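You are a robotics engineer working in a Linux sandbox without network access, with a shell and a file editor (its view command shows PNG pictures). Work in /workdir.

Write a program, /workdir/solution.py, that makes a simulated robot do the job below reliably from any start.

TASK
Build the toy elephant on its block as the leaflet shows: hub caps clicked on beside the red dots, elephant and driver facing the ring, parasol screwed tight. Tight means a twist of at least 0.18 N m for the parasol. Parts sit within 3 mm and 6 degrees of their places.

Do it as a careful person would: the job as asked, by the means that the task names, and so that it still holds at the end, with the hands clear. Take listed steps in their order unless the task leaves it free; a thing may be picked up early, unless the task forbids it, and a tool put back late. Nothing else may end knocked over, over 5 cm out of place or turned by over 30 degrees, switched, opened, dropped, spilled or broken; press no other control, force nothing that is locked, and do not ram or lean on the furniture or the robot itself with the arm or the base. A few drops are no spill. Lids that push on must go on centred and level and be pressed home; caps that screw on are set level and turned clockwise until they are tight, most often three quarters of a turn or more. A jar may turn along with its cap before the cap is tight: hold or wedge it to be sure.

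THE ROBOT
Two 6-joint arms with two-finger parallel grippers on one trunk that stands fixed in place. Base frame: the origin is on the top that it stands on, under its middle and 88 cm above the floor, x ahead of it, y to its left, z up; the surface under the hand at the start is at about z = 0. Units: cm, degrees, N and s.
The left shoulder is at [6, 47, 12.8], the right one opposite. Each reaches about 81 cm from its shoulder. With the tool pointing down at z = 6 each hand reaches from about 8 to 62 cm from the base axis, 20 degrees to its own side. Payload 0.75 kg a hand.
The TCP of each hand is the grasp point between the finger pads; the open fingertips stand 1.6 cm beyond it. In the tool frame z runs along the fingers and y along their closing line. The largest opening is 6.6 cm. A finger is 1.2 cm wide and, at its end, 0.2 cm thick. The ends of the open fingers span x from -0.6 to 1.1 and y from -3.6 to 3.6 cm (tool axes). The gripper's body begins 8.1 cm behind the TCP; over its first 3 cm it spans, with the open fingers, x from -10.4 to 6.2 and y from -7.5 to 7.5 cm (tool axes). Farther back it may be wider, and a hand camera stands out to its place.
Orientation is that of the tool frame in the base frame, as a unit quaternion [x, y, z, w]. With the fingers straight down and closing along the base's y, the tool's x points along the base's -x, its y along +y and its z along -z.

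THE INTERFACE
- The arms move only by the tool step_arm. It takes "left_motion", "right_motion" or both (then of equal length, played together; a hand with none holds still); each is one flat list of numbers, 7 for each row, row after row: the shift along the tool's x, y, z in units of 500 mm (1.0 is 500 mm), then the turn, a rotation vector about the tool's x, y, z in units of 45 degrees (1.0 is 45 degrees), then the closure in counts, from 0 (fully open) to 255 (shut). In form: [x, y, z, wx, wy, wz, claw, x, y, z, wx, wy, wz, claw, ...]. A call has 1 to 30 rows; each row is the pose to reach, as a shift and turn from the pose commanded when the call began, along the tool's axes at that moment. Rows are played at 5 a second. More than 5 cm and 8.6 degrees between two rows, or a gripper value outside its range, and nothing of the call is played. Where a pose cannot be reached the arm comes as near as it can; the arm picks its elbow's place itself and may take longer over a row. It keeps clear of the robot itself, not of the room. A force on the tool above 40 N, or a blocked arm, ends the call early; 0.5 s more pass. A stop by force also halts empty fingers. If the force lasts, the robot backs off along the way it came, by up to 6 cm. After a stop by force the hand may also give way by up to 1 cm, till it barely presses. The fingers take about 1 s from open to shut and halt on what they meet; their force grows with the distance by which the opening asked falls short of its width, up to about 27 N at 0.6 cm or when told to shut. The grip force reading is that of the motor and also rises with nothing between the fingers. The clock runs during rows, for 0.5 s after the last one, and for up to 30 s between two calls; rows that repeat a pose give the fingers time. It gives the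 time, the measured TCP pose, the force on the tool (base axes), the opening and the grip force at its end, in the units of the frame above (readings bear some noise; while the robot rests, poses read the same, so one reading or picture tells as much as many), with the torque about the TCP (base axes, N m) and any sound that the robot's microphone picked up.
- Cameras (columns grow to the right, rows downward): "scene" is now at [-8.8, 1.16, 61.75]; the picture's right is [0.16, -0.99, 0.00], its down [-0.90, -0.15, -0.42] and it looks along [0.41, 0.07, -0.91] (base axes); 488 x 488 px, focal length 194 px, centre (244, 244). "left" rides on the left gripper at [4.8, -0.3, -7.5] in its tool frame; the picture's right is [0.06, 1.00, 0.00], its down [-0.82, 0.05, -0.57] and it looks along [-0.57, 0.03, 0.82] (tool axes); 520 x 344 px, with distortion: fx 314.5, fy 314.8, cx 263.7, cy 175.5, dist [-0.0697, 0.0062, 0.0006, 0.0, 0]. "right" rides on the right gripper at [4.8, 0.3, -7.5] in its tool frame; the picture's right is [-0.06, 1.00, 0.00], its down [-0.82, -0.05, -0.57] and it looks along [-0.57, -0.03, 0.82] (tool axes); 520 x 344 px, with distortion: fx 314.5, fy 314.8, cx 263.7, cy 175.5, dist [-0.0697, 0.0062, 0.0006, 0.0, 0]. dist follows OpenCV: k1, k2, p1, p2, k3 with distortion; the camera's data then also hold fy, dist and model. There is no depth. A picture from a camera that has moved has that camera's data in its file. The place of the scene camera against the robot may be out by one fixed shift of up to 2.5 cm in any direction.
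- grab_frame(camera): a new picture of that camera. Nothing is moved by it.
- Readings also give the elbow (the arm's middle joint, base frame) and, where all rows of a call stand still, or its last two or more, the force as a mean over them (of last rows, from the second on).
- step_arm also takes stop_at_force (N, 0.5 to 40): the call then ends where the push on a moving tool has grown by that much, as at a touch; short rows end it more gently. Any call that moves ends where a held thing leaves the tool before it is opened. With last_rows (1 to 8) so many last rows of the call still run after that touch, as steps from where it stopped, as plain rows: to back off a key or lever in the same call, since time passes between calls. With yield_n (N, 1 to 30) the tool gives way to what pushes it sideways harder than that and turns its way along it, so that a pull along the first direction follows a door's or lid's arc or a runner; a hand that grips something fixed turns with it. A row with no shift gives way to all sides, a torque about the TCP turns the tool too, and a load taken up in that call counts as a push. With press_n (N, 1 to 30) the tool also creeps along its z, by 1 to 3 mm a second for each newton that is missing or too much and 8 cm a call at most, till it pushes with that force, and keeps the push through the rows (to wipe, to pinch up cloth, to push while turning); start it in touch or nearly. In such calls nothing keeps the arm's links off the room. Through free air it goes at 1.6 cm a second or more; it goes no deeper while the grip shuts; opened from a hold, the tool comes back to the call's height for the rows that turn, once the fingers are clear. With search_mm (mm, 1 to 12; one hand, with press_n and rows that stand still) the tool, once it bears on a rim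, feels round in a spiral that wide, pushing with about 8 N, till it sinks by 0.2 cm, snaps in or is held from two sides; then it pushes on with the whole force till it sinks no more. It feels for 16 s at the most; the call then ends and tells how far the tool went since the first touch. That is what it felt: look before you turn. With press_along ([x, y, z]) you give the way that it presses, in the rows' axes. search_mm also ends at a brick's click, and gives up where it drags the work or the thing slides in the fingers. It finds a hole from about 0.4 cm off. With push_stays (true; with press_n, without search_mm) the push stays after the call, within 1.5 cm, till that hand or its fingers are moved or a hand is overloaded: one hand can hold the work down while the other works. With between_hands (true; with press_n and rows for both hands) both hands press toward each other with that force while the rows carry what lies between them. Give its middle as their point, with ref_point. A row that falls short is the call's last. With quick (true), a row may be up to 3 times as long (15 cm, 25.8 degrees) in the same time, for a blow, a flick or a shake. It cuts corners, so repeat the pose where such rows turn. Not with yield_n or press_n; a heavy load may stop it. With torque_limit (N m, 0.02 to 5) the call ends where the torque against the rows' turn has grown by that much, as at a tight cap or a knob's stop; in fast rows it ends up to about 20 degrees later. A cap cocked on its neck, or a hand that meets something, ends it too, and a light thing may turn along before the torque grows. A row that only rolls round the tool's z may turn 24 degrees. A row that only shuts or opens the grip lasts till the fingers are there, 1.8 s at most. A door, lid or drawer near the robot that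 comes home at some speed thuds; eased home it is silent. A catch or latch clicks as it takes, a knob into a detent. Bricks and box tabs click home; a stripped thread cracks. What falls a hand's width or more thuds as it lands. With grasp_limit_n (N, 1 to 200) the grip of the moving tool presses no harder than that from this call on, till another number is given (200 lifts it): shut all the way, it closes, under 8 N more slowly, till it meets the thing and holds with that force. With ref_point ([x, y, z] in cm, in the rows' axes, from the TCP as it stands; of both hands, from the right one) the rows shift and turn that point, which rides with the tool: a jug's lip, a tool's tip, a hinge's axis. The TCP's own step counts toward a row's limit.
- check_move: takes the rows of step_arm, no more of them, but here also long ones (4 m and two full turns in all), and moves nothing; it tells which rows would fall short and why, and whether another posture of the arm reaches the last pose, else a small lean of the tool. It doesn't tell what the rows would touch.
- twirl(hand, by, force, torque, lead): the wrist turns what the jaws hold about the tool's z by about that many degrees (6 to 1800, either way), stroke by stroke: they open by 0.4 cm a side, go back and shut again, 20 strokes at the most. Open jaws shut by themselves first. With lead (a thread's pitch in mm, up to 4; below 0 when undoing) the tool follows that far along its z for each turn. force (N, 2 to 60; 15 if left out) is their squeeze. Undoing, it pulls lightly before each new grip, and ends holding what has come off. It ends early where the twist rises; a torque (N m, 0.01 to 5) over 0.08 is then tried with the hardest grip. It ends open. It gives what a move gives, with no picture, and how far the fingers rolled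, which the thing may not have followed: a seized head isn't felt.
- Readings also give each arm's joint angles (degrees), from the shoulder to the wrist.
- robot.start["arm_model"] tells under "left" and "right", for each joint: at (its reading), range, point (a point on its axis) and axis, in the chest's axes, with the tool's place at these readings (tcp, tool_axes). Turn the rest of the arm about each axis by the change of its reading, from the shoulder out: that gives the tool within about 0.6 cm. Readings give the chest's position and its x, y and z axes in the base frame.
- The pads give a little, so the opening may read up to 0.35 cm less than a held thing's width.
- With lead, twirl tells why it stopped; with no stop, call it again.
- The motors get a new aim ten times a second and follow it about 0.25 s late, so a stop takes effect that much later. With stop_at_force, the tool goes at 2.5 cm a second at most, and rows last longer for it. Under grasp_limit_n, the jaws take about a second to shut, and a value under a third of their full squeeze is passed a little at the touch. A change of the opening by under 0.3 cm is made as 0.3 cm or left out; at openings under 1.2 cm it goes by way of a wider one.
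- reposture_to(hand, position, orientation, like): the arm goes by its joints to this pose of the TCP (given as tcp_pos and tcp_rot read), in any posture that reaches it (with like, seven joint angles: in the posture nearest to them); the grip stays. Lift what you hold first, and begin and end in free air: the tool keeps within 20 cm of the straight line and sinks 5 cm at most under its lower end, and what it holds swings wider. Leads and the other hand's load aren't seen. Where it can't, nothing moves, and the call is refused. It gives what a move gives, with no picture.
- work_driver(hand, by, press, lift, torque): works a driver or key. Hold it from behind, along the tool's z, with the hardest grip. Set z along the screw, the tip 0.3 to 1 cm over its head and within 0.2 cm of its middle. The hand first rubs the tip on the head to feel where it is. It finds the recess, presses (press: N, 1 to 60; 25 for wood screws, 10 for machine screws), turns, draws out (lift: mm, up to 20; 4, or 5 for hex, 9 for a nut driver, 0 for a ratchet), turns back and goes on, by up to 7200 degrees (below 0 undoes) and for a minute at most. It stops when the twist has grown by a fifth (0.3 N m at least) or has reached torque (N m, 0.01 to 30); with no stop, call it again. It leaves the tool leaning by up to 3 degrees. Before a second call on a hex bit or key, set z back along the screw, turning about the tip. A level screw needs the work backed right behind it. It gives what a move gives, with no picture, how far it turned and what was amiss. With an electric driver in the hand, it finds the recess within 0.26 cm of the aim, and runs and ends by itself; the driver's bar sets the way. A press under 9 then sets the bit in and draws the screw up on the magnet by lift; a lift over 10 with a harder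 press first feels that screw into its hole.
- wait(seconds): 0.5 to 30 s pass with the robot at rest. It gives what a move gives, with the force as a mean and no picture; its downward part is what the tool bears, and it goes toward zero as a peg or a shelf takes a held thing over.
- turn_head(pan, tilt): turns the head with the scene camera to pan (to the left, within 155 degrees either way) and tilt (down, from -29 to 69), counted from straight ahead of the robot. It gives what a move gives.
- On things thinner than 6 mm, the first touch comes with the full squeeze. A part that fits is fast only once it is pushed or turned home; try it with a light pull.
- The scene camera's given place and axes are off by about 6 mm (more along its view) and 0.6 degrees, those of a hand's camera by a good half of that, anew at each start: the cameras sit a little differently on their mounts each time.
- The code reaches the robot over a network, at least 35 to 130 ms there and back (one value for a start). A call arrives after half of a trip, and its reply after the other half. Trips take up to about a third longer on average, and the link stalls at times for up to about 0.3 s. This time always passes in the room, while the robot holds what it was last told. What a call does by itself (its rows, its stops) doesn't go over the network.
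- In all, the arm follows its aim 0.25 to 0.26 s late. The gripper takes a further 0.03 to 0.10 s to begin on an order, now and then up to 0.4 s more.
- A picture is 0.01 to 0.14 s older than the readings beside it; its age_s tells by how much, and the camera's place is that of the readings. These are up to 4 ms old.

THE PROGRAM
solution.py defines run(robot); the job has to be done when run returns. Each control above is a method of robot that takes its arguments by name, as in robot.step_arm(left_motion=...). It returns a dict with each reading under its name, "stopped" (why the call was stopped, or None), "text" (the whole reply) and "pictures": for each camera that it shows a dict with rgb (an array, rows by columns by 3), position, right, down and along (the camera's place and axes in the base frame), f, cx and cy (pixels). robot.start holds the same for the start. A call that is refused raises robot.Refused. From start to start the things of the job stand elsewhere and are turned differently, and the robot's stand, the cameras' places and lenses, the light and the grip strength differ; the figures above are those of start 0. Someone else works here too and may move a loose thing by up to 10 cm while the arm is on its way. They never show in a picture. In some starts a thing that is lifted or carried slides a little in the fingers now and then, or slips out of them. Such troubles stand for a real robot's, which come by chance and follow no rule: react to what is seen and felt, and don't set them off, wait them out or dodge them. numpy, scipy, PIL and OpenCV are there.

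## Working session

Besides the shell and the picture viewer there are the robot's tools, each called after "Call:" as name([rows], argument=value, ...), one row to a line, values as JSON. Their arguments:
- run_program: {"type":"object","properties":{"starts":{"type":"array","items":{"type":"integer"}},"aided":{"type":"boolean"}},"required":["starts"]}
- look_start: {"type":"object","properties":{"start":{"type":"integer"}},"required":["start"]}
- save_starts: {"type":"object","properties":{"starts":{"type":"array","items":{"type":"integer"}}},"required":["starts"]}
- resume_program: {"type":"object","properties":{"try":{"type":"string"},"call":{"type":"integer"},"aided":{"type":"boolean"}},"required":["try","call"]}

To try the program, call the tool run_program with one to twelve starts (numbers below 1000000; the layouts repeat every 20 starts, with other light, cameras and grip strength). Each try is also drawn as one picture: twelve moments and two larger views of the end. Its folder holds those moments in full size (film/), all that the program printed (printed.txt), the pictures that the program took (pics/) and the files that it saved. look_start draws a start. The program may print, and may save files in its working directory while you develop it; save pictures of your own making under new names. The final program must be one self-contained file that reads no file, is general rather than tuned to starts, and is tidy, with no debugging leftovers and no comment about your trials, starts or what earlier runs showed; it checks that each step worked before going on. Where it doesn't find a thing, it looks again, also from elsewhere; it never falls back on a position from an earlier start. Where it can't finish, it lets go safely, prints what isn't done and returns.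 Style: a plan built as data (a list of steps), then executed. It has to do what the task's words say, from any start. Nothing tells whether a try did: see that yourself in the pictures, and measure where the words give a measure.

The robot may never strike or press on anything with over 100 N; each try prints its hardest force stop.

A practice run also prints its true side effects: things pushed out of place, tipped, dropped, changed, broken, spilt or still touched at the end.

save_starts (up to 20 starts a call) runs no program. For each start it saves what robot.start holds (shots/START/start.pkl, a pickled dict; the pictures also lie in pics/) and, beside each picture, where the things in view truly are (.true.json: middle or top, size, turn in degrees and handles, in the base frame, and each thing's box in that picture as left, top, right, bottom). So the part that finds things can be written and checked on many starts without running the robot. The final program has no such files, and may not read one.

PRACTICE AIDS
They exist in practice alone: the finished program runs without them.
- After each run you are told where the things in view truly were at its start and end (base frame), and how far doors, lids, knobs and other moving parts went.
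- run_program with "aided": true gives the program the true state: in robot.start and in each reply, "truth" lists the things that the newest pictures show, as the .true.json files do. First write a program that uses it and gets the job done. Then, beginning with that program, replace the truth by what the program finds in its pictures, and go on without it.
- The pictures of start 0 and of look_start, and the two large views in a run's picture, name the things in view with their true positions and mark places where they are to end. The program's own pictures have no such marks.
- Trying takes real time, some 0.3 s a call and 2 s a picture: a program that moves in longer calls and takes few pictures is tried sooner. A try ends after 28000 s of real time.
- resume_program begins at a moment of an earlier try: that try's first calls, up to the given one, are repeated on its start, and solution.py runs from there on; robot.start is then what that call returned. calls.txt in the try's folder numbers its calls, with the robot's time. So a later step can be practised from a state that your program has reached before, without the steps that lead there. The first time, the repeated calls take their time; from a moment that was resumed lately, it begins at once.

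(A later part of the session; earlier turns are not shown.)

```bash
cd /workdir; cat src/k_builder.py src/l_builder.py src/m_plan.py
```

```text
# ---------------------------------------------------------------- fitting the parts

# A part goes to `seat` on `base`, the last `travel` cm along `way` (both in the base's frame); `tip` enters first.
# The fingers need `gap` more room than the part there, and aim so far `short` of it. With `backed`, the other hand
# holds the base against the push. Once let go, the part may stand `proud` by so much; `finish` tells how it is made
# fast. A `keyed` part looks nearly round but goes on only the right way round. A screw may drag along the part that
# it `clamps`, which is therefore set a little `askew`.
Step = namedtuple("Step", "part base seat way travel tip gap short backed proud finish keyed clamps askew",
                  defaults=[0.0, -0.15, False, 0.25, None, False, None, 0.0])
Misfit = namedtuple("Misfit", "left aside turned")
CART_PLAY = spread_of((0.06, 0.06, 0.01), (0.1, 0.1, 0.7))
HOVER, NEARLY = 0.9, 0.3
FINGERTIPS = np.array(list(product((-0.15, 0.85), (-0.15, 0.15), [1.6])))
THREAD = 1470  # degrees by which the parasol turns until it meets the seat
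FREE_TWISTS = [0.05] * 8  # N m that it is taken to need while it runs freely, until more of that is felt
TIGHT, FIRM = 0.4, 0.58  # N m over that
TWIST_RATE = 0.015  # N m that a degree adds on the seat


def twist_needed(turned):
    """More is asked of a twist that comes too early for the seat, or that grows slowly as the parts give."""
    return TIGHT if -70 < turned - THREAD < 55 or turned > THREAD + 170 else FIRM


class Fitter(Handler):
    """Puts parts in their places."""

    def __init__(self, robot, plan):
        super().__init__(robot)
        self.steps = {step.part: step for step in plan}
        self.screwed, self.twists = 0, list(FREE_TWISTS)

    def is_on(self, step):
        part = self.scene[step.part]
        return part.found and part.parent is self.scene[step.base]

    def base_pose(self, step):
        """Where a step's base is, or will be once it is fitted and pushed home itself."""
        below = self.steps.get(step.base)
        if below and not self.is_on(below):
            return self.seat_pose(below)
        return shift(self.misfit(below).left * self.way_in(below) if step.backed else 0) @ self.scene[step.base].pose

    def seat_pose(self, step, left=0.0):
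        return self.base_pose(step) @ shift(-step.way * left) @ step.seat

    def way_in(self, step):
        return self.base_pose(step)[:3, :3] @ step.way

    def way_out(self, step):
        return -(step.travel + HOVER) * self.way_in(step)

    def misfit(self, step, point=(0, 0, 0)):
        """How far a part has yet to go, how a point of it lies off that line, and by how much it is turned."""
        part, seat = self.scene[step.part], self.scene[step.base].pose @ step.seat
        pose = max((inv(seat) @ part.pose @ turned for turned in look_alikes(part)), key=np.trace)
        off, way = apply(pose, point) - point, step.way @ step.seat[:3, :3]
        aside = seat[:3, :3] @ (off - way * (off @ way))
        return Misfit(-off @ way, aside, norm(twist_of(pose)[3:5 + bool(part.kind.spins)]))

    def place_costs(self, step):
        return self.costs_at(self.scene[step.part], self.seat_pose(step, NEARLY), self.way_out(step), step.gap)

    def clear_way(self, part, pose, way, gap, stays=None):
        """Moves aside what hinders the hand that takes a part to or from a pose."""
        scene = self.scene
        loose = [thing for thing in scene.things.values() if thing.found and thing.parent is None
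                 and thing.name not in STEADY and thing not in (part, stays)]
        hold = best_hold(part, self.costs_at(part, pose, way, gap, list(chain(*map(scene.family, loose)))))
        if hold.cost == np.inf:
            return
        plain = best_hold(part, self.costs_at(part, pose, way, gap))
        hold = plain if plain.cost < hold.cost + 2 else hold
        tool = pose @ hold.turned @ hold.grip.pose
        tools = np.array([shift(way * share) @ tool for share in np.linspace(0, 1, 16)])
        load = (part, inv(hold.grip.pose))
        middles, radii = hold.hand.balls(hold.hand.joints_to(tools), hold.grip.width + PICK_GAP, load)
        for thing in loose:
            bodies = [(member.shape, member.pose) for member in scene.family(thing) if member is not part]
            room = room_among(bodies, middles, radii, 1).min()
            if room < 0.05 and thing.name not in FIXTURES:
                self.rake_out(thing)
            if room < 0.25:
                moved = self.slide_aside(thing, middles, radii) if thing.name in FIXTURES \
                    else self.relay(thing, self.place_costs(self.steps[thing.name]))
                if not moved and room < 0.05:
                    raise Trouble(f"the {thing.name} cannot be moved out of the way")

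    def withdraw(self, hand, step):
        """Tries the held part with a light pull and, if it comes, draws it off its base; tells whether it came."""
        before = self.misfit(step).left
        hand.back_off(shift(-1.1 * self.way_in(step)) @ hand.tool.pose, 0.15)
        self.scene.loosen(self.scene["cart"], CART_PLAY * 4)
        self.watch(hand)
        left = self.misfit(step).left
        if left < before + 0.7:
            return False
        self.scene.heard("pop")
        if left < step.travel + HOVER:
            hand.back_off(shift(self.way_out(step) + left * self.way_in(step)) @ hand.tool.pose, 0.2)
        return True

    def fetch(self, step):
        """Takes a part in a grip with which it can be fitted, and with its way free; gives the hand."""
        part = self.scene[step.part]
        self.clear_way(part, self.seat_pose(step, NEARLY), self.way_out(step), step.gap)
        place_costs = self.place_costs(step)
        if self.is_on(step):
            pick_costs = self.costs_at(part, part.pose, self.way_out(step), step.gap)
            return self.grasp(part, best_hold(part, pick_costs, place_costs))
        for enough in (best_hold(part, place_costs).cost + 6, *[np.inf] * 3):
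            if step.keyed:
                self.eyes.study(part)
            if self.pick_cost(part, part.pose) == np.inf:
                self.clear_way(part, part.pose, LIFT, PICK_GAP, stays=part.parent)
                self.rake_out(part)
            hold = best_hold(part, self.costs_at(part, part.pose), place_costs)
            if hold.cost < enough or not self.relay(part, place_costs, unless=hold.cost - 5):
                break
        return self.pick(part, hold)

    def brace(self, hand, step):
        """Sets a hand's shut fingertips behind a part that is on its base; gives a function that pushes there."""
        part, way, inward = self.scene[step.part], self.way_in(step), step.way @ step.seat[:3, :3]
        heel, proud = inward * (part.shape.vertices @ inward).min(), max(self.misfit(step).left, 0)
        grid = np.array(list(product(range(-40, 41, 20), range(30, 71, 10), range(-90, 91, 45))))
        turns = [rz(heading(way) + aside) @ ry(-lean) @ DOWN @ rz(spin) for aside, lean, spin in grid]

        def tool(turned, left):
            reach = FINGERTIPS @ (way @ turned[:3, :3])
            touch = FINGERTIPS[reach > reach.max() - 0.05].mean(0)
            return shift(apply(self.seat_pose(step, left), heel)) @ turned @ shift(-touch)

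        home, near, far = (hand.joints_to(np.array([tool(turned, left) for turned in turns]))
                           for left in (0, proud + 0.6, proud + 4))
        room = np.min([hand.clearance(home, 0, but=list(self.scene.things.values()), most=4) - 2,
                       2.5 * hand.clearance(home, 0, but=[part], alone=True),
                       2.5 * hand.clearance(near, 0, alone=True),
                       hand.clearance(far, FULL_OPENING, most=1.5)], 0)
        costs = hand.awkwardness(np.array([home, near, far])).max(0) + abs(grid - (0, 50, 0)) @ (0.08, 0.04, 0.02)
        costs += np.where(room > 0.3, 4 * np.maximum(1.5 - room, 0), np.inf)
        if costs.min() == np.inf:
            raise Trouble(f"the {hand.side} hand cannot get behind the {part.name}")
        turned = turns[costs.argmin()]
        self.scene.loosen(part, spread_of((0.02, 0.02, 0.5), 0.2))
        hand.travel_to(far[costs.argmin()], opening=FULL_OPENING)
        self.see(hand, part)
        nearer = np.array([tool(turned, self.misfit(step).left + gap) for gap in (4, 2.8, 2, 1.2)])
        rooms = hand.clearance(hand.joints_to(nearer), most=1.0, alone=True)
        hand.settle(nearer[np.count_nonzero(np.minimum.accumulate(rooms[1:]) > 0.6)], within=0.2)
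        self.see(hand, part)
        hand.grip(0)
        hand.settle(tool(turned, self.misfit(step).left + 0.8), within=0.2)
        hand.glide(tool(turned, -0.1), 0.12, free=False, force=way * 2)
        depth = (tool(turned, 0) - hand.tool.pose)[:3, 3] @ way
        if depth > 0.6:
            raise Trouble(f"the {part.name} does not go home")
        if hand.error_at(tool(turned, depth), FINGERTIPS[0])[0] > 0.25:
            hand.settle(tool(turned, depth + 0.4), within=0.15, pace=0.15)

        def press(force):
            hand.glide(tool(turned, depth), 0.12, free=False, force=way * force)
            self.scene.loosen(self.scene["cart"], CART_PLAY * 4)

        press(4)
        spin = rz(heading((inv(step.seat) @ part.local)[:, 0]))
        self.scene.reset(part, part.parent, step.seat @ spin, spread_about((0, 0, 3.7), spread_of(0.04, (0.6, 0.6, 0))))
        return press

    def unbrace(self, hand, step):
        hand.relax()
        hand.back_off(shift(-2.5 * self.way_in(step)) @ hand.tool.pose)
        hand.grip(FULL_OPENING)
        self.scene.loosen(self.scene["cart"], CART_PLAY)
        self.eyes.look(hand)

    def mate(self, hand, step):
        """Brings the held part to its place and pushes it on."""
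        part, base = hand.held, self.scene[step.base]
        turned = rz(step.askew) @ self.best_turn(hand, self.seat_pose(step, NEARLY), self.way_out(step))
        back, observer, aside = None, None, np.zeros(3)

        def tool(left):
            return shift(aside) @ self.seat_pose(step, left) @ turned @ inv(part.local)

        def check_grip():
            joints = hand.joints_to(passage(tool(NEARLY), self.way_out(step)))
            if hand.clearance(joints[0], alone=True)[0] < -0.2 or joint_room(joints[2:]).min() < 0:
                raise Trouble(f"the {part.name} has turned in the fingers")

        def line_up(left, within, pace):
            check_grip()
            hand.settle(tool(left), apply(part.local @ inv(turned), step.tip), within, pace)
            self.watch(hand, observer)

        def push(left, force=0.0):
            hand.glide(tool(max(left, step.short)), 0.12, free=False, force=self.way_in(step) * force)
            self.scene.loosen(self.scene["cart"], CART_PLAY)
            self.watch(hand, observer)
            return self.misfit(step).left

        def probe(left):
            check_grip()
            left = push(left)
            if hand.reply["stopped"]:
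                raise Trouble(f"the {part.name} is blocked on its way in")
            return left

        def enter(offsets):
            """Pushes the tip in; if it butts on the rim, slides it to these offsets round the spot."""
            aside[:] = 0
            for within in (0.15, 0.3, 0.3):
                line_up(step.travel + 0.3, 0.08, 0.15)
                if norm(self.misfit(step, step.tip).aside) < within:
                    break
            stall = probe(step.travel - 0.6)
            if stall < step.travel - 0.25:
                return True
            middle = -self.misfit(step, step.tip).aside
            for offset in offsets:
                aside[:] = middle + self.seat_pose(step)[:3, :2] @ offset
                if probe(stall - 0.45) < stall - 0.27:
                    aside[:] = self.misfit(step, step.tip).aside
                    return True
            return False

        self.scene.heard("snap")
        self.screwed, self.twists = 0, list(FREE_TWISTS)
        above = hand.joints_to(np.array([shift(0, 0, up) @ tool(step.travel + HOVER) for up in (1.5, 0.7, 0)]))
        hand.travel_to(above[np.minimum(joint_room(above), 3).argmax()], 1.2)
        self.watch(hand)
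        if step.backed:
            back = self.brace(hand.other, self.steps[step.base])
            self.watch(hand)
        line_up(step.travel + 0.8, 0.2, 0.3)
        for size in (0.2 * step.backed, 0.2, 0.33):
            if enter([(0, 0), *size * circle(int(32 * size))] if size else []):
                break
            if step.travel < 1.6 and not step.backed and not observer:
                entry = apply(self.seat_pose(step, step.travel), step.tip)
                observer = self.eyes.go_and_see(entry, 19, 35, unit(entry - hand.camera.pose[:3, 3]), [part, base])
        else:
            raise Trouble(f"the {part.name} does not go in")
        for left in np.arange(step.travel - 4.8, -4.4, -4.2):
            push(left)
        if step.finish == "click":
            self.click(hand, step, lambda force: push(self.misfit(step).left - 0.1, force), back)

    def click(self, hand, step, press, back):
        """Presses a part on until it clicks: in the grip first, and from behind if that does not do."""
        def squeeze(front, forces):
            for force, (side, extra) in product(forces, ((back, 4), (front, 0))):
                if self.scene.heard("snap"):
                    return True
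                side(force + extra)
                if hand.reply["stopped"]:
                    break
            return self.scene.heard("snap")

        if squeeze(press, (6, 10, 14, 17)):
            return
        back(4)
        self.let_go(hand, self.scene[step.base])
        self.scene.loosen(self.scene[step.part], SLIDE)
        clicked = squeeze(self.brace(hand, step), (10, 14, 17, 20, 23))
        back(4)
        self.unbrace(hand, step)
        if not clicked:
            raise Trouble(f"the {step.part} does not click on")

    def plan_strokes(self, part):
        """The hold, and the arc from there in degrees, with which a hand best turns a part clockwise."""
        grips, turns, options = grips_of(part), look_alikes(part), []
        for hand, costs in self.costs_at(part, part.pose, Z, 1.2).items():
            for count in range(2, 11, 2):
                worst = np.max([np.roll(costs, k, 1) for k in range(count + 1)], 0)
                totals = worst + 2 * np.array([[grip.cost] for grip in grips]) + 24 / count
                grip, first = np.unravel_index(totals.argmin(), totals.shape)
                options.append((Hold(totals.min(), hand, grips[grip], turns[first]), 10 * count))
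        return min(options, key=lambda option: option[0].cost)

    def screw(self, step):
        """Turns a part that stands on its thread, stroke by stroke, until it is tight."""
        part = self.scene[step.part]
        hold, arc = self.plan_strokes(part)
        hand, spin = hold.hand, rz(heading(part.local[:, 0])) @ hold.turned

        def stroke(*span):
            seat = self.seat_pose(step, self.misfit(step).left) @ spin
            return hand.joints_to(np.array([seat @ rz(-angle) @ hold.grip.pose for angle in range(*span)]))

        def twist_missing():
            return twist_needed(self.screwed) - self.twists[-1] + np.median(self.twists)

        def turn_on():
            """Turns through one stroke, in steps that get shorter as the twist grows; tells whether it got tight."""
            angle = 0
            while angle < arc:
                end = min(angle + 2 * int(np.clip(twist_missing() / TWIST_RATE, 8, 28) / 2), arc)
                if not hand.follow(stroke(angle + 2, end + 1, 2), 1.1, free=False, force=-3 * Z):
                    raise Trouble(f"the {hand.side} hand was stopped as it turned the {part.name}")
                axis, self.screwed, angle = hand.tool.pose[:3, 2], self.screwed + end - angle, end
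                self.twists.append(hand.torque @ axis / axis[2])
                if twist_missing() < 0:
                    return True
            return False

        self.approach(part, hold)
        for _ in range(2200 // arc):
            hand.settle(hand.pose_at(stroke(1)[0]), within=0.12)
            hand.grip(0)
            if abs(hand.opening - hold.grip.width) > 0.45:
                raise Trouble(f"the fingers missed the {part.name}")
            tight = turn_on()
            hand.relax()
            hand.grip(FULL_OPENING)
            self.scene.loosen(self.scene["cart"], CART_PLAY)
            self.scene.loosen(part, spread_of((0.02, 0.02, 0.06), (0.3, 0.3, 0)))
            if tight:
                return hand.back_off(hand.tool.pose @ shift(0, 0, -STAND_OFF))
            hand.follow(stroke(arc, -1, -2))
            self.see(hand, part)
        raise Trouble(f"the {part.name} does not get tight")

    def turn_back(self, step):
        """Turns a fitted part back into its place, once the cart's play is taken up; tells whether it could."""
        part = self.scene[step.part]
        hold = best_hold(part, self.costs_at(part, part.pose, 0.1 * Z))
        if hold.cost == np.inf:
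            return False
        hand = self.grasp(part, hold)
        for _ in range(8):
            self.watch(hand)
            seat = self.seat_pose(step)
            angle = min((heading((inv(part.pose @ turned) @ seat)[:, 0]) for turned in look_alikes(part)), key=abs)
            if abs(angle) < 1.5:
                break
            hand.glide(seat @ rz(np.clip(1.3 * angle, -5, 5)) @ inv(seat) @ hand.tool.pose, 0.15, free=False)
            self.scene.loosen(self.scene["cart"], CART_PLAY * 16)
        self.let_go(hand, self.scene[step.base])
        return True


# ---------------------------------------------------------------- carrying out a plan

TRIES = 7


class Builder(Fitter):
    """Works through the steps in their order, checks each, and makes good what goes wrong."""

    def __init__(self, robot, plan):
        super().__init__(robot, plan)
        self.done = set()

    def sits(self, step, proud=0.25):
        left, aside, turned = self.misfit(step)
        return self.is_on(step) and left < proud and norm(aside) < 0.3 and turned < 6

    def inspect(self, step):
        """Looks at a fitted part from its side; one that is gone counts as lost."""
        part = self.scene[step.part]
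        hand = self.eyes.go_and_see(part.middle, 17 + part.shape.radius, 45, self.way_in(step), self.scene.family(part))
        self.scene.loosen(part, spread_of((0.03, 0.03, 0.1), (0.5, 0.5, 2)))
        seen = not hand or self.eyes.look(hand, {part: SLIDE}).get(part) is not False
        part.confirmed = seen and self.misfit(step).left < step.travel + 0.6
        if not part.confirmed:
            self.done -= {member.name for member in self.scene.family(part)}
            self.scene.forget(part)

    def take_stock(self):
        """Looks again at all that is in doubt; gives the next step, if there is one."""
        if self.scene.heard("pop"):
            self.done -= {name for name, step in self.steps.items() if step.finish == "click"}
            raise Trouble("something was heard to come loose")
        self.eyes.survey()
        for step in self.steps.values():
            if self.is_on(step) and not self.scene[step.part].confirmed:
                self.inspect(step)
                if not self.is_on(step):
                    self.eyes.survey()
        return next((step for step in self.steps.values() if step.part not in self.done), None)

    def leave(self, hand, step):
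        """Lets go of a part that holds on its base."""
        if step.finish == "click":
            self.done.add(step.part)
        if hand.held:
            self.let_go(hand, self.scene[step.base])

    def tighten(self, step):
        """Screws a part tight; if that drags round the part that it clamps, turns that back and tightens anew."""
        clamped = self.steps[step.clamps]
        self.screw(step)
        self.scene.loosen(self.scene[clamped.part], spread_of(0.05, (0.5, 0.5, 4)))
        self.inspect(step)
        if self.misfit(clamped).turned > 5 and self.turn_back(clamped):
            self.screw(step)

    def carry_out(self, step):
        part, was_on = self.scene[step.part], self.is_on(step)
        if step.finish == "click" or not self.sits(step, step.proud):
            hand = self.fetch(step)
            loose = not was_on or self.withdraw(hand, step)
            if loose:
                self.mate(hand, step)
            self.leave(hand, step)
            if loose and step.backed:
                self.unbrace(hand.other, self.steps[step.base])
            self.scene.loosen(part, spread_of(0.08, 1))
            if not self.eyes.look(hand, {part: SLIDE}).get(part) or not self.sits(step, step.proud):
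                self.inspect(step)
            if not self.sits(step, step.proud) and step.part not in self.done:
                raise Trouble(f"the {part.name} does not sit in its place")
        if step.finish == "screw":
            self.tighten(step)
        self.done.add(step.part)
        for hand in self.hands:
            hand.mishaps.clear()

    def note_loss(self, hand):
        """Takes a thing that has left the fingers to be on its base, back where it came from, or lost."""
        scene, thing = self.scene, hand.held
        step, nest = self.steps[thing.name], NESTS.get(thing.name)
        hand.held, thing.confirmed = None, False
        for pose in (thing.last_seen, thing.pose):
            scene.reset(thing, None, pose, SLIDE)
            left, aside, _ = self.misfit(step)
            left *= self.way_in(step)[2] > -0.9
            if norm(aside) < 0.6 and left < step.travel:
                return scene.reset(thing, scene[step.base], shift(-step.way * left) @ step.seat, spread_of(0.15, 2))
            if nest and norm((pose - scene[nest[0]].pose @ nest[1])[:2, 3]) < 2.5:
                return scene.nest(thing, 4)
        scene.forget(thing)

    def free_hands(self):
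        """Gets both hands empty and out of the work."""
        for hand in self.hands:
            if hand.held and hand.held.name in FIXTURES:
                self.let_go(hand)
            if hand.holds():
                step = self.steps[hand.held.name]
                left, aside, _ = self.misfit(step, step.tip)
                if left < step.travel + HOVER / 2 and norm(aside) < 1.5 and not self.withdraw(hand, step):
                    self.leave(hand, step)
            if hand.held and not hand.holds():
                self.note_loss(hand)
        for hand in sorted(self.hands, key=Hand.holds):
            if hand.held:
                self.set_aside(hand)
            hand.retreat()

    def give_up(self, hand):
        """Lowers what a hand still holds until it touches, lets go of it and backs off."""
        with suppress(Trouble):
            if hand.held:
                drop = min(apply(hand.held.pose, hand.held.shape.vertices)[:, 2].min(), hand.tool.pose[2, 3] - 1)
                hand.glide(shift(0, 0, -drop) @ hand.tool.pose, 0.15, free=False, stop_at_force=10)
        with suppress(Trouble):
            if hand.held:
                self.let_go(hand)
            hand.retreat()

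    def doubt(self, step):
        """Marks a part and its fixture to be looked at again, and the hands' postures to be avoided."""
        for hand in self.hands:
            hand.mishaps.append(hand.joints)
        part = self.scene[step.part]
        part.confirmed = False
        if part.parent in map(self.scene.__getitem__, FIXTURES):
            part.parent.confirmed = False

    def look_over(self):
        """Tells whether all the parts are still there."""
        for step in self.steps.values():
            if self.is_on(step):
                self.inspect(step)
        return len(self.done) == len(self.steps)

    def build(self):
        """Tells what is not done in the end."""
        step, setbacks = None, Counter()
        for hand in self.hands:
            hand.take_aim(PARKED, like=np.insert(PARKED, 2, 0).tolist())
        while max(setbacks.values(), default=0) < TRIES:
            try:
                self.free_hands()
                step = self.take_stock()
                if step:
                    self.carry_out(step)
                elif self.look_over():
                    break
            except Trouble as trouble:
                print(f"Setback: {trouble}.")
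                setbacks[step and step.part] += 1
                if step:
                    self.doubt(step)
        try:
            self.free_hands()
        except Trouble:
            for hand in self.hands:
                self.give_up(hand)
        return [name for name, step in self.steps.items() if name not in self.done or not self.sits(step, 0.3)]


# ---------------------------------------------------------------- the plan

PLAN = [
    *(Step(f"{end} axle", "cart", shift(4.42 * sign, 3.7, -1.35) @ rx(90), -Y, 8.35, (0, 0, 8.87), gap=-0.4, short=0.25,
           proud=1.3) for end, sign in ENDS.items()),
    *(Step(f"{end} wheel", f"{end} axle", shift(0, 0, 7.42), -Z, 1.95, (0, 0, -0.5), backed=True, proud=0.4)
      for end in ENDS),
    *(Step(f"{end} cap", f"{end} axle", shift(0, 0, 7.97), -Z, 0.9, (0, 0, 0), backed=True, finish="click")
      for end in ENDS),
    Step("elephant", "cart", shift(0.19, 0, 0), -Z, 0.5, (0, 0, -0.5)),
    Step("saddle", "elephant", shift(0.1, 0, 7.83), -Z, 1.52, (0, 0, 0), askew=2.5),
    Step("seat", "elephant", shift(0.1, 0, 8.1), -Z, 1.25, (0, 0, 0)),
    Step("driver", "elephant", shift(-4.83, 0, 8.4), -Z, 0.68, (0, 0, 0), keyed=True),
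    Step("parasol", "elephant", shift(0.12, 0, 8.45), -Z, 0.91, (0, 0, 0), proud=0.58, finish="screw",
         clamps="saddle"),
]


def run(robot):
    undone = Builder(robot, PLAN).build()
    print(f"Not done: {', '.join(undone)}." if undone else "The toy elephant is built.")
```

```bash
cd /workdir; grep -nE "STEP|TROUBLE|stopped|HUNT|PICK|SLIDE|RAKE|RUMMAGE" runs/058_start144/log.txt | head -40 | cut -c1-260; echo; grep -nE "STEP|TROUBLE|stopped|HUNT|PICK|SLIDE|RAKE|RUMMAGE" runs/058_start149/log.txt | head -40 | cut -c1-260
```

```text
27:[15 43] HUNT seat
35:[22 61] STEP front axle
36:[22 61] PICK front axle left cost 1.9 lean -100 z [ 0.   -0.17 -0.99]
62:[44 107] REPLY step_arm stopped in row 15 (left hand): the force on the tool passed its limit at 40 N (the readings are from after the stop); the commanded pose is now the measured one {'stopped in row 15 (left hand)': 'the force on the tool passed its limi
66:[48 112] REPLY step_arm stopped in row 8 (left hand): the force on the tool passed its limit at 40 N (the readings are from after the stop); the commanded pose is now the measured one {'stopped in row 8 (left hand)': 'the force on the tool passed its limit 
78:[57 126] TROUBLE the front axle does not sit in its place
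93:[61 137] STEP front axle
94:[61 137] PICK front axle left cost 2.2 lean -100 z [ 0.36 -0.22 -0.91]
145:[92 195] STEP rear axle
146:[92 195] RAKE elephant [47.05 14.97  4.94]
147:[92 195] RAKED elephant [47.05 14.97  4.94]
148:[92 195] PICK elephant left cost 1.3 lean -30 z [-0.19 -0.46 -0.87]
169:[112 238] PICK rear axle left cost 1.2 lean -130 z [-0.13 -0.64 -0.75]
272:[187 347] TROUBLE the rear axle does not go in
295:[201 379] STEP rear axle
296:[201 379] PICK rear axle left cost 0.9 lean -120 z [-0.28 -0.15 -0.95]
344:[234 443] STEP front wheel
345:[234 443] PICK front wheel right cost 1.2 lean 70 z [ 0.14 -0.31 -0.94]
404:[276 525] STEP rear wheel
405:[276 525] PICK rear wheel right cost 1.0 lean 70 z [ 0.14 -0.31 -0.94]
469:[323 616] STEP front cap
470:[323 616] PICK front cap right cost 2.3 lean 70 z [-0.14  0.31 -0.94]
553:[381 727] STEP rear cap
554:[381 727] PICK rear cap right cost 2.8 lean 70 z [-0.14  0.32 -0.94]
645:[445 837] STEP elephant
646:[445 837] PICK elephant right cost 1.1 lean -20 z [-0.34  0.   -0.94]
712:[492 950] STEP saddle
713:[492 950] PICK saddle left cost 7.5 lean 0 z [ 0.2  -0.28 -0.94]
763:[528 1028] STEP seat
764:[528 1028] PICK seat left cost 0.4 lean -20 z [-0.34  0.   -0.94]
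805:[559 1090] STEP driver
808:[561 1096] PICK driver right cost 1.1 lean -10 z [-0.13  0.12 -0.98]
848:[591 1165] STEP parasol
849:[591 1165] PICK parasol right cost 1.6 lean -50 z [ 0.4   0.52 -0.75]
883:[621 1221] PICK parasol right cost 3.7 lean -20 z [-0.06  0.34 -0.94]

25:[14 44] STEP front axle
26:[14 44] PICK front axle left cost 6.1 lean -110 z [-0.18 -0.34 -0.92]
71:[44 99] STEP rear axle
72:[44 99] RAKE elephant [30.05  6.44  4.94]
73:[44 99] RAKED elephant [30.05  6.44  4.94]
74:[44 99] PICK elephant left cost 0.0 lean 0 z [ 0. -0. -1.]
93:[63 140] PICK rear axle left cost 1.7 lean -110 z [-0.17 -0.34 -0.93]
140:[94 196] STEP front wheel
141:[94 196] SLIDE rack
142:[94 196] PICK front wheel right cost 2.9 lean 70 z [-0.   -0.33 -0.94]
208:[143 308] STEP rear wheel
209:[143 308] PICK rear wheel right cost 1.6 lean 80 z [-0.    0.17 -0.98]
269:[185 398] STEP front cap
270:[185 398] PICK front cap right cost 4.3 lean 70 z [ 0.    0.35 -0.94]
348:[240 498] STEP rear cap
349:[240 498] PICK rear cap right cost 5.5 lean 80 z [ 0.    0.18 -0.98]
424:[293 597] STEP elephant
425:[293 597] PICK elephant right cost 1.9 lean 40 z [ 0.01  0.65 -0.76]
436:[304 619] REPLY step_arm stopped in row 6 (right hand): the force on the tool passed its limit at 40 N (the readings are from after the stop); the commanded pose is now the measured one {'stopped in row 6 (right hand)': 'the force on the tool passed its li
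438:[306 621] TROUBLE the right hand was stopped on its way
459:[318 646] STEP elephant
460:[318 646] PICK elephant right cost 2.0 lean 50 z [ 0.    0.77 -0.64]
503:[348 710] STEP saddle
504:[348 710] PICK saddle left cost 7.2 lean 0 z [-0.16 -0.05 -0.98]
564:[393 812] STEP seat
565:[393 812] PICK seat left cost 1.5 lean -30 z [-0.5  -0.02 -0.87]
630:[440 903] STEP driver
633:[442 909] PICK driver right cost 1.4 lean 0 z [ 0.   -0.01 -1.  ]
672:[471 975] STEP parasol
673:[471 975] PICK parasol right cost 3.2 lean -90 z [ 0.1  -0.14 -0.99]
708:[501 1029] PICK parasol right cost 2.4 lean -10 z [-0.15  0.1  -0.98]
```

```bash
cd /workdir; cat dev/trace.py; cat dev/show.py; cat src/g_hand.py
```

```text
"""trace.py run:call,call:name[:x,y,z]"""
exec(open('/workdir/dev/replay.py').read())
for a in sys.argv[1:]:
    run, calls, name, *pl = a.split(':'); views=[]
    for call in calls.split(','):
        sc,L,R,eyes,cam,p,d=load(f'/workdir/runs/{run}/looks/{call}.pkl','after')
        th=sc[name]; old=th.pose; sc.forget(th); views.append(Tracer(p,cam.pose,sc.bodies(cam)))
    place=np.array([float(v) for v in pl[0].split(',')]) if pl else th.middle
    t=time.time(); ok=sc.trace(views,th,place)
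    print(a,'place',place,'%.1fs'%(time.time()-t),ok,th.middle,th.pose[:3,2],'low %.2f'%apply(th.pose,th.shape.vertices)[:,2].min(),'was',apply(old,th.shape.middle),old[:3,2],flush=True)
"""show.py run call[,call..] [things] : the looks with the fitted models drawn over them"""
exec(open('/workdir/dev/replay.py').read())
run=sys.argv[1]; calls=sys.argv[2].split(','); names=sys.argv[3].replace('_',' ').split(',') if len(sys.argv)>3 and sys.argv[3]!='-' else None
scale=int(sys.argv[4]) if len(sys.argv)>4 else 2
crop=tuple(map(int,sys.argv[5].split(','))) if len(sys.argv)>5 else None
ims=[]
for c in calls:
    sc,L,R,eyes,cam,p,d=load(f'/workdir/runs/{run}/looks/{c}.pkl','after')
    view=inv(cam.pose)
    allb=sc.bodies(cam)
    if names==['none']: bodies=[]; 
    elif names: bodies=[b for n in names for b in allb if (n=='fingers' and b[0] is sc.hands[d['side']].fingers and np.allclose(b[1],view@sc.hands[d['side']].tool.pose)) or (n!='fingers' and b[0] is sc[n].shape and np.allclose(b[1],view@sc[n].pose))]
    else: bodies=allb
    im=overlay(p,bodies,scale,crop,[b for b in allb if all(b is not x for x in bodies)]) if bodies else Image.fromarray(p.rgb).resize((p.width*scale,p.height*scale),Image.BICUBIC).rotate(180)
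    ImageDraw.Draw(im).text((4,4),c,fill=(255,255,0)); ims.append(im)
cols=max(1,min(len(ims),2100//ims[0].width)); rows=-(-len(ims)//cols)
S=Image.new('RGB',(cols*ims[0].width,rows*ims[0].height))
for k,im in enumerate(ims): S.paste(im,(k%cols*ims[0].width,k//cols*ims[0].height))
S.save('/tmp/a.png')
# ---------------------------------------------------------------- moving a hand

FULL_OPENING, STAND_OFF = 6.6, 4.0
GRAZE = 0.15  # the fingertips may come nearer to the table than to all else
PARKED = np.array([0, -25, 100, 0, 105, 0.0])
STIFFNESS = np.array([300, 470, 640, 120, 150, 25])  # of the joints, in N cm for a degree
SWAY = spread_of(0.08, 0.2)
JITTER = spread_of(0.008, 0.04)
# Balls round the gripper's body in the tool's frame: x, y, z and radius.
HAND_BALLS = np.array([*((0, y, -8.8, 2.9) for y in (-5.6, -2.8, 0, 2.8, 5.6)), (5.2, 0, -8.4, 1.9),
                       (-4.5, 0, -11.5, 3.0), (-8.4, 0, -12.0, 3.8), (0, 0, -13, 4.0), (0, 0, -17, 4.0),
                       (0, 0, -21, 4.8)])
# The robot keeps its grippers out of upright capsules round its mast and its arms' feet: x, y, top and radius.
KEEP_OUT = [(0, 0, 12, 5.6), (7.3, 47, 3.7, 11.5), (7.3, -47, 3.7, 11.5)]


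class Trouble(Exception):
    """Something did not go as it should."""


class NoWay(Trouble):
    """No free way leads to a goal."""


@lru_cache(maxsize=64)
def finger_balls(opening):
    """Small balls along the edges of both fingers."""
    rings = finger_solids(opening)[0].vertices.reshape(-1, 4, 3)
    tip, root = rings[[0, 1], 2:], rings[[7, 2], 2:]
    shares = np.linspace(0, 1, 16) * np.linspace(0.4, 1, 16)
    rails = tip + (root - tip) * shares[:, None, None, None]
    points = np.concatenate([rails, rails.mean(1, keepdims=True)], 1).reshape(-1, 3)
    balls = np.vstack([np.c_[points, 0.03 * (1.6 - points[:, 2])],
                       *((x, opening / 2 + 1.7, -5.6, 1.5) for x in (-1.5, 1.5))])
    return np.vstack([balls, balls * (1, -1, 1, 1)])


@lru_cache(maxsize=64)
def shape_balls(shape):
    """Balls strewn evenly over a shape."""
    size = shape.radius / 6
    _, first = np.unique(np.round(shape.skin[0] / size), axis=0, return_index=True)
    return np.c_[shape.skin[0][first], np.full(len(first), 0.1)]


def room_among(bodies, middles, radii, most):
    """The room between each ball and the nearest of these (shape, pose) pairs, up to `most`."""
    radii = np.broadcast_to(radii, middles.shape[:-1])
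    room = np.full(radii.shape, float(most))
    low, high = middles.reshape(-1, 3).min(0), middles.reshape(-1, 3).max(0)
    for shape, pose in bodies:
        middle = apply(pose, shape.middle)
        if norm(middle - np.clip(middle, low, high)) < shape.radius + most + 5:
            points = apply(inv(pose), middles)
            near = norm(np.maximum(abs(points - shape.middle) - shape.half, 0), axis=-1) - radii < room
            distances = shape.tree.query(points[near], distance_upper_bound=most + 5, eps=0.1)[0]
            room[near] = np.minimum(room[near], distances - radii[near])
    return room


class Hand:
    """One arm with its gripper and camera."""

    def __init__(self, robot, scene, side):
        self.robot, self.scene, self.side = robot, scene, side
        self.linkage = scene.add(Linkage(side), JOINT_OFFSETS)
        self.tool = scene.add(Node(parent=self.linkage), SWAY)
        mount = inv(self.read_pose(robot.start)) @ Picture(robot.start["pictures"][side]).read_pose
        self.camera = scene.add(Camera(side, mount, self.tool), spread_of((0.2, 0.2, 0.35), 0.25))
        self.linkage.joints = joints_for(side, self.read_pose(robot.start))
        self.take_reading(robot.start)
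        self.aim, self.claw, self.held, self.width = self.joints, 0, None, 0
        self.mishaps = []
        # Friction leaves each joint this far from its aim after it has moved down, and after it has moved up.
        self.lag = np.array([(0.12, 2.0, 0.75, 0.15, 0.18, 0.17), (-0.1, 0.08, -0.02, -0.14, -0.19, -0.17)])
        scene.hands[side] = self

    @property
    def joints(self):
        return self.linkage.joints

    @property
    def fingers(self):
        return shape_of(finger_solids, self.opening)

    @property
    def other(self):
        return self.scene.hands[SIDES[1 - SIDES.index(self.side)]]

    def read_pose(self, reply):
        pose = shift(reply[f"{self.side}_tcp_pos"])
        pose[:3, :3] = Rotation.from_quat(reply[f"{self.side}_tcp_rot"]).as_matrix()
        return pose

    def take_reading(self, reply):
        self.opening = reply[f"{self.side}_opening"]
        self.force, self.torque = np.array(reply[f"{self.side}_ft_force"]), np.array(reply[f"{self.side}_torque"])
        self.take_pose(self.read_pose(reply))

    def take_pose(self, read_pose):
        joints = joints_for(self.side, read_pose)
        self.scene.fade(self.tool, np.exp(-norm(joints - self.joints) / 120), SWAY)
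        self.scene.loosen(self.tool, JITTER)
        self.linkage.joints = joints
        self.linkage.correct(0)

    def joints_to(self, pose):
        """The joint readings at which the tool truly has this pose, or these poses."""
        return joints_for(self.side, pose @ inv(self.tool.local)) - self.linkage.offsets

    def pose_at(self, joints):
        return tool_pose(self.side, joints + self.linkage.offsets) @ self.tool.local

    def call(self, method, **arguments):
        try:
            reply = getattr(self.robot, method)(**arguments)
        except self.robot.Refused as refusal:
            raise Trouble(f"the robot refused a move: {refusal}") from None
        for hand in self.scene.hands.values():
            hand.take_reading(reply)
        self.reply = reply
        self.scene.sounds += str(reply.get("heard", ""))
        return reply

    def play(self, aims, **options):
        """Plays one row for each set of joint aims; tells whether the arm went through with them."""
        aims = np.vstack([spaced(self.side, np.array([self.aim, aims[0]]), 1.0, ease=False)[1:-1], aims])
        for first in range(0, len(aims), 30):
            poses = inv(tool_pose(self.side, self.aim)) @ tool_pose(self.side, aims[first:first + 30])
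            rows = [(*twist_of(pose) / np.repeat([50, 45], 3), self.claw) for pose in poses]
            reply = self.call("step_arm", **{f"{self.side}_motion": np.ravel(rows).tolist()}, **options)
            self.aim = aims[first:first + 30][-1]
            if reply["stopped"] or any("reach" in key for key in reply):
                for hand in (self, self.other):
                    hand.take_aim(hand.joints)
                self.reply = reply
                return False
        return True

    def friction(self, joints):
        """The middle and the half width of the band in which the joints come to rest about their aims."""
        reach = norm((tool_pose(self.side, joints) @ (0, 0, -13, 1))[..., :2] - SHOULDER[self.side][:2], axis=-1)
        scale = 1 + np.multiply.outer(reach / 37 - 1, (0, 1, 0, 0, 0, 0))
        return scale * self.lag.mean(0), scale * (self.lag[0] - self.lag[1]) / 2

    def take_aim(self, joints, **options):
        """Makes the arm's aim known, by sending it to these joint readings."""
        self.aim = joints - self.friction(joints)[0]
        pose = tool_pose(self.side, self.aim)
        try:
            self.call("reposture_to", hand=self.side, position=pose[:3, 3].tolist(),
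                      orientation=Rotation.from_matrix(pose[:3, :3]).as_quat().tolist(), **options)
        except Trouble:
            self.aim = self.joints

    def relax(self):
        """Stops pushing."""
        aim = self.joints - self.friction(self.joints)[0]
        self.play(spaced(self.side, np.array([self.aim, aim]), 0.3)[1:])

    def follow(self, path, pace=1.0, free=True, force=np.zeros(3), **options):
        """Moves through joint readings, each joint aimed ahead by its friction and by its share of a force."""
        path = spaced(self.side, np.vstack([self.joints, path]), pace)
        ahead = np.minimum(np.arange(1, len(path)) + 1, len(path) - 1)
        ways = np.tanh((path[ahead] - path[np.maximum(ahead - 4, 0)]) / (0.04, 0.04, 0.06, 0.12, 0.12, 0.12))
        torques = force @ self.pose_at(path[-1])[:3, :3] @ np.degrees(jacobian(self.side, path[-1])[:3])
        middle, half = self.friction(path)
        rests = path - middle + torques / STIFFNESS
        aims = rests + half * np.vstack([ways[0], ways])
        done = self.play([*aims, aims[-1], *([aims[-1], rests[-1]] if free else [])], **options)
        if done and free:
            misses = np.clip(self.joints - path[-1], -0.5, 0.5) * (abs(ways[-1]) > 0.9)
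            self.lag += misses * np.where([ways[-1] < 0, ways[-1] > 0], 0.35, 0.12)
        return done

    def line_to(self, pose, start=None):
        """Joint readings along a straight way to a pose."""
        start = self.tool.pose if start is None else start
        step = twist_of(inv(start) @ pose)
        count = int(max(norm(step[:3]) / 0.5, norm(step[3:]) / 3)) + 1
        return self.joints_to(np.array([start @ nudge(step * (k + 1) / count) for k in range(count)]))

    def reaches(self, pose):
        return joint_room(self.line_to(pose)).min() > min(joint_room(self.joints) - 0.5, 0)

    def glide(self, pose, pace=0.3, **options):
        if not self.reaches(pose):
            raise Trouble(f"the {self.side} hand cannot reach there")
        return self.follow(self.line_to(pose), pace, **options)

    def back_off(self, pose, pace=0.25):
        """Glides out to a pose, with the least lean that brings it within reach."""
        leans = (pose @ turn((*way * angle, 0)) for angle in (0, 2, 4, 7, 12) for way in circle(8))
        self.glide(next(filter(self.reaches, leans), pose), pace)

    def error_at(self, pose, point):
        """How far a point of the tool, in cm, and the tool's axes, in degrees, are from a pose."""
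        off = inv(self.tool.pose) @ pose
        return norm(apply(off, point) - point), norm(twist_of(off)[3:])

    def settle(self, pose, point=np.zeros(3), within=0.1, pace=0.3):
        """Goes straight to a pose and corrects until the readings agree."""
        for _ in range(4):
            distance, angle = self.error_at(pose, point)
            if distance < within and angle < 0.4 + 4 * within:
                break
            if not self.glide(pose, pace):
                raise Trouble(f"the {self.side} hand met something")
        if self.error_at(pose, point)[0] > 0.8:
            raise Trouble(f"the {self.side} hand does not get to its goal")

    def grip(self, opening, limit=200):
        self.claw = int(round(255 * (1 - np.clip(opening / FULL_OPENING, 0, 1))))
        self.play([self.aim] * 3, grasp_limit_n=limit)

    # ------------------------------------------------------------ keeping clear

    def balls(self, joints, opening, load):
        """Balls round the arm and its load at many joint readings: their middles, and their radii."""
        links = link_poses(self.side, joints + self.linkage.offsets)
        tools = links[-1] @ self.tool.local
        balls = [HAND_BALLS, finger_balls(round(opening, 1))]
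        if load:
            carried = shape_balls(load[0].shape)
            balls.append(np.c_[apply(load[1], carried[:, :3]), carried[:, 3]])
        balls = np.vstack(balls)
        middles = balls[:, :3] @ np.swapaxes(tools[:, :3, :3], 1, 2) + tools[:, None, :3, 3]
        elbow, wrist = links[2][:, None, :3, 3], links[4][:, None, :3, 3]
        forearm = elbow + (wrist - elbow) * np.linspace(0, 0.85, 6)[:, None]
        return np.concatenate([middles, forearm], 1), np.r_[balls[:, 3], np.full(6, 4.8)]

    def holds(self):
        return self.held is not None and abs(self.opening - self.width) < 0.5

    def load(self):
        return (self.held, self.held.local) if self.held else None

    def clearance(self, joints, opening=None, load=None, but=(), most=3.0, alone=False):
        """The room between the arm and all else at many joint readings; up to `most`, and negative out of reach."""
        joints = np.atleast_2d(joints)
        reached = joint_room(joints) >= 0
        middles, radii = self.balls(np.where(reached[:, None], joints, PARKED),
                                    self.opening if opening is None else opening, load)
        room = np.minimum(np.minimum(middles[..., 2] + GRAZE, self.scene.wall - middles[..., 0]) - radii,
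                          room_among(self.scene.obstacles([*but, self.held]), middles, radii, most))
        gripper = slice(len(HAND_BALLS) + len(finger_balls(0)))
        for *top, radius in KEEP_OUT:
            off = np.maximum(middles[:, gripper] - top, (-np.inf, -np.inf, 0))
            room[:, gripper] = np.minimum(room[:, gripper], norm(off, axis=-1) - radii[gripper] - radius)
        if not alone:
            others, other_radii = self.other.balls(self.other.joints[None], self.other.opening, None)
            for large in (other_radii > 1, other_radii <= 1):
                distances, nearest = cKDTree(others[0, large]).query(middles, k=[1, 2, 3], distance_upper_bound=15)
                gaps = (distances - np.r_[other_radii[large], 0][nearest]).min(2) - radii
                room = np.minimum(room, gaps - 1.0)
        return np.where(reached, room.min(1), -9)

    def awkwardness(self, joints):
        """The cost of postures: it grows near the joints' ends, near full stretch, and where things went wrong."""
        room = np.nan_to_num(np.minimum(joints - JOINT_RANGE[:, 0], JOINT_RANGE[:, 1] - joints), nan=-1)
        cost = (np.maximum(1 - room / (6, 10, 36, 20, 18, 20), 0) ** 2 * (3, 3, 6, 3, 3, 3)).sum(-1)
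        cost += 3 * sum(travel(joints, mishap) < 15 for mishap in self.mishaps)
        return np.where((room > (1, 3, 6, 3, 3, 3)).all(-1), cost, np.inf)

    def route(self, goal, margin=1.5):
        """A way through free air to these joint readings, as a list of such readings."""
        stops = [np.clip(self.joints, *JOINT_RANGE.T), goal, PARKED]
        for end in stops[:2]:
            pose = self.pose_at(end)
            inward = unit((SHOULDER[self.side] - pose[:3, 3]) * (1, 1, 0))
            ways = [*(Z * up + inward * back for up, back in ((4, 0), (9, 1), (15, 4), (22, 9), (5, 7), (12, 14))),
                    -5 * pose[:3, 2], -11 * pose[:3, 2]]
            stops += list(self.joints_to(np.array([shift(way) @ pose for way in ways])))
            stops += [end + (0, -lift, 0, 0, 0, 0) for lift in (12, 30)]
        stops = np.array(stops)
        rooms = self.clearance(stops, load=self.load())
        usable = [k for k in range(len(stops)) if k < 2 or rooms[k] > margin]
        queue, reached = [(0.0, 0.0, [0])], set()
        while queue:
            _, length, way = heapq.heappop(queue)
            if way[-1] in reached or (len(way) > 1 and not self.is_clear(stops, rooms, way[-2:], margin)):
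                continue
            if way[-1] == 1:
                return stops[way[1:]]
            reached.add(way[-1])
            for k in usable:
                if k not in reached:
                    total = length + travel(stops[way[-1]], stops[k]) + 5
                    heapq.heappush(queue, (total + travel(stops[k], goal), total, way + [k]))
        raise NoWay(f"the {self.side} hand finds no free way")

    def is_clear(self, stops, rooms, leg, margin):
        """Whether a leg keeps the margin, or near its ends at least the room that they have."""
        path = spaced(self.side, stops[leg], 0.3, ease=False)
        needed = np.full(len(path), float(margin))
        for end, steps in zip(leg, (np.arange(len(path)), np.arange(len(path))[::-1])):
            needed = np.minimum(needed, min(rooms[end] - 0.05, 0.7 * rooms[end]) + 0.12 * steps)
        return all((self.clearance(path[k::4], load=self.load(), most=margin + 0.1) >= needed[k::4]).all()
                   for k in (2, 0, 1, 3) if k < len(path))

    def travel_to(self, joints, margin=1.5, opening=None):
        if opening and opening < self.opening - 0.3:
            self.grip(opening)
        if not self.follow(self.route(joints, margin), 0.75 if self.held else 1.0):
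            raise Trouble(f"the {self.side} hand was stopped on its way")
        if opening and opening > self.opening + 0.3:
            self.grip(opening)

    def park(self):
        if abs(self.joints - PARKED).max() > 5:
            self.travel_to(PARKED)

    def retreat(self):
        """Opens the empty fingers and backs them out from wherever they are."""
        opening = self.widest_opening(self.tool.pose, self.opening, 0.4, [])
        if 0.3 < self.opening < opening - 0.3:
            self.grip(opening)
        back = self.tool.pose @ shift(0, 0, -STAND_OFF)
        here, there = self.clearance(self.joints_to(np.array([self.tool.pose, back])), most=1.5)
        if there > here + 0.1:
            with suppress(Trouble):
                self.back_off(back)
        self.park()

    def widest_opening(self, pose, width, least, but):
        """The widest opening round a part with which the fingers keep clear at a pose."""
        gaps = np.array([least, 0.8, 1.2, 1.8, 2.6, 3.8, 6])
        openings = np.minimum(width + gaps, FULL_OPENING)
        rooms = np.array([self.clearance(self.joints_to(pose), wide, but=but, alone=True)[0] for wide in openings])
        clear = rooms > np.clip(rooms[0] - 0.04, np.where(gaps > 1.5, 0.25, -np.inf), 0.4)
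        return openings[np.logical_and.accumulate(clear).sum() - 1]


def travel(joints, others):
    return norm((joints - others) * (1, 1, 0.8, 0.4, 0.4, 0.25), axis=-1)


def spaced(side, path, pace, ease=True):
    """A path of joint angles cut into rows; at pace 1 a row goes 3.2 cm or 6 degrees at the most."""
    counts = abs(np.diff(path, axis=0)).max(1).astype(int) + 1
    fine = np.vstack([path[:1], *(np.linspace(a, b, n + 1)[1:] for a, b, n in zip(path, path[1:], counts))])
    poses = tool_pose(side, fine)
    lengths = np.maximum(norm(np.diff(poses[:, :3, 3], axis=0), axis=1) / 3.2,
                         np.degrees(norm(np.diff(poses[:, :3, :3], axis=0), axis=(1, 2))) / np.sqrt(2) / 6)
    run = np.r_[0, np.cumsum(lengths + 1e-9)] / pace
    speeds = np.ones(int(run[-1]) + 1 + 2 * ease)
    if ease:
        speeds = np.minimum(speeds, 0.34 * np.minimum(np.arange(len(speeds)) + 1, len(speeds) - np.arange(len(speeds))))
    marks = np.r_[0, np.cumsum(speeds)] / speeds.sum() * run[-1]
    return np.column_stack([np.interp(marks, run, column) for column in fine.T])
```

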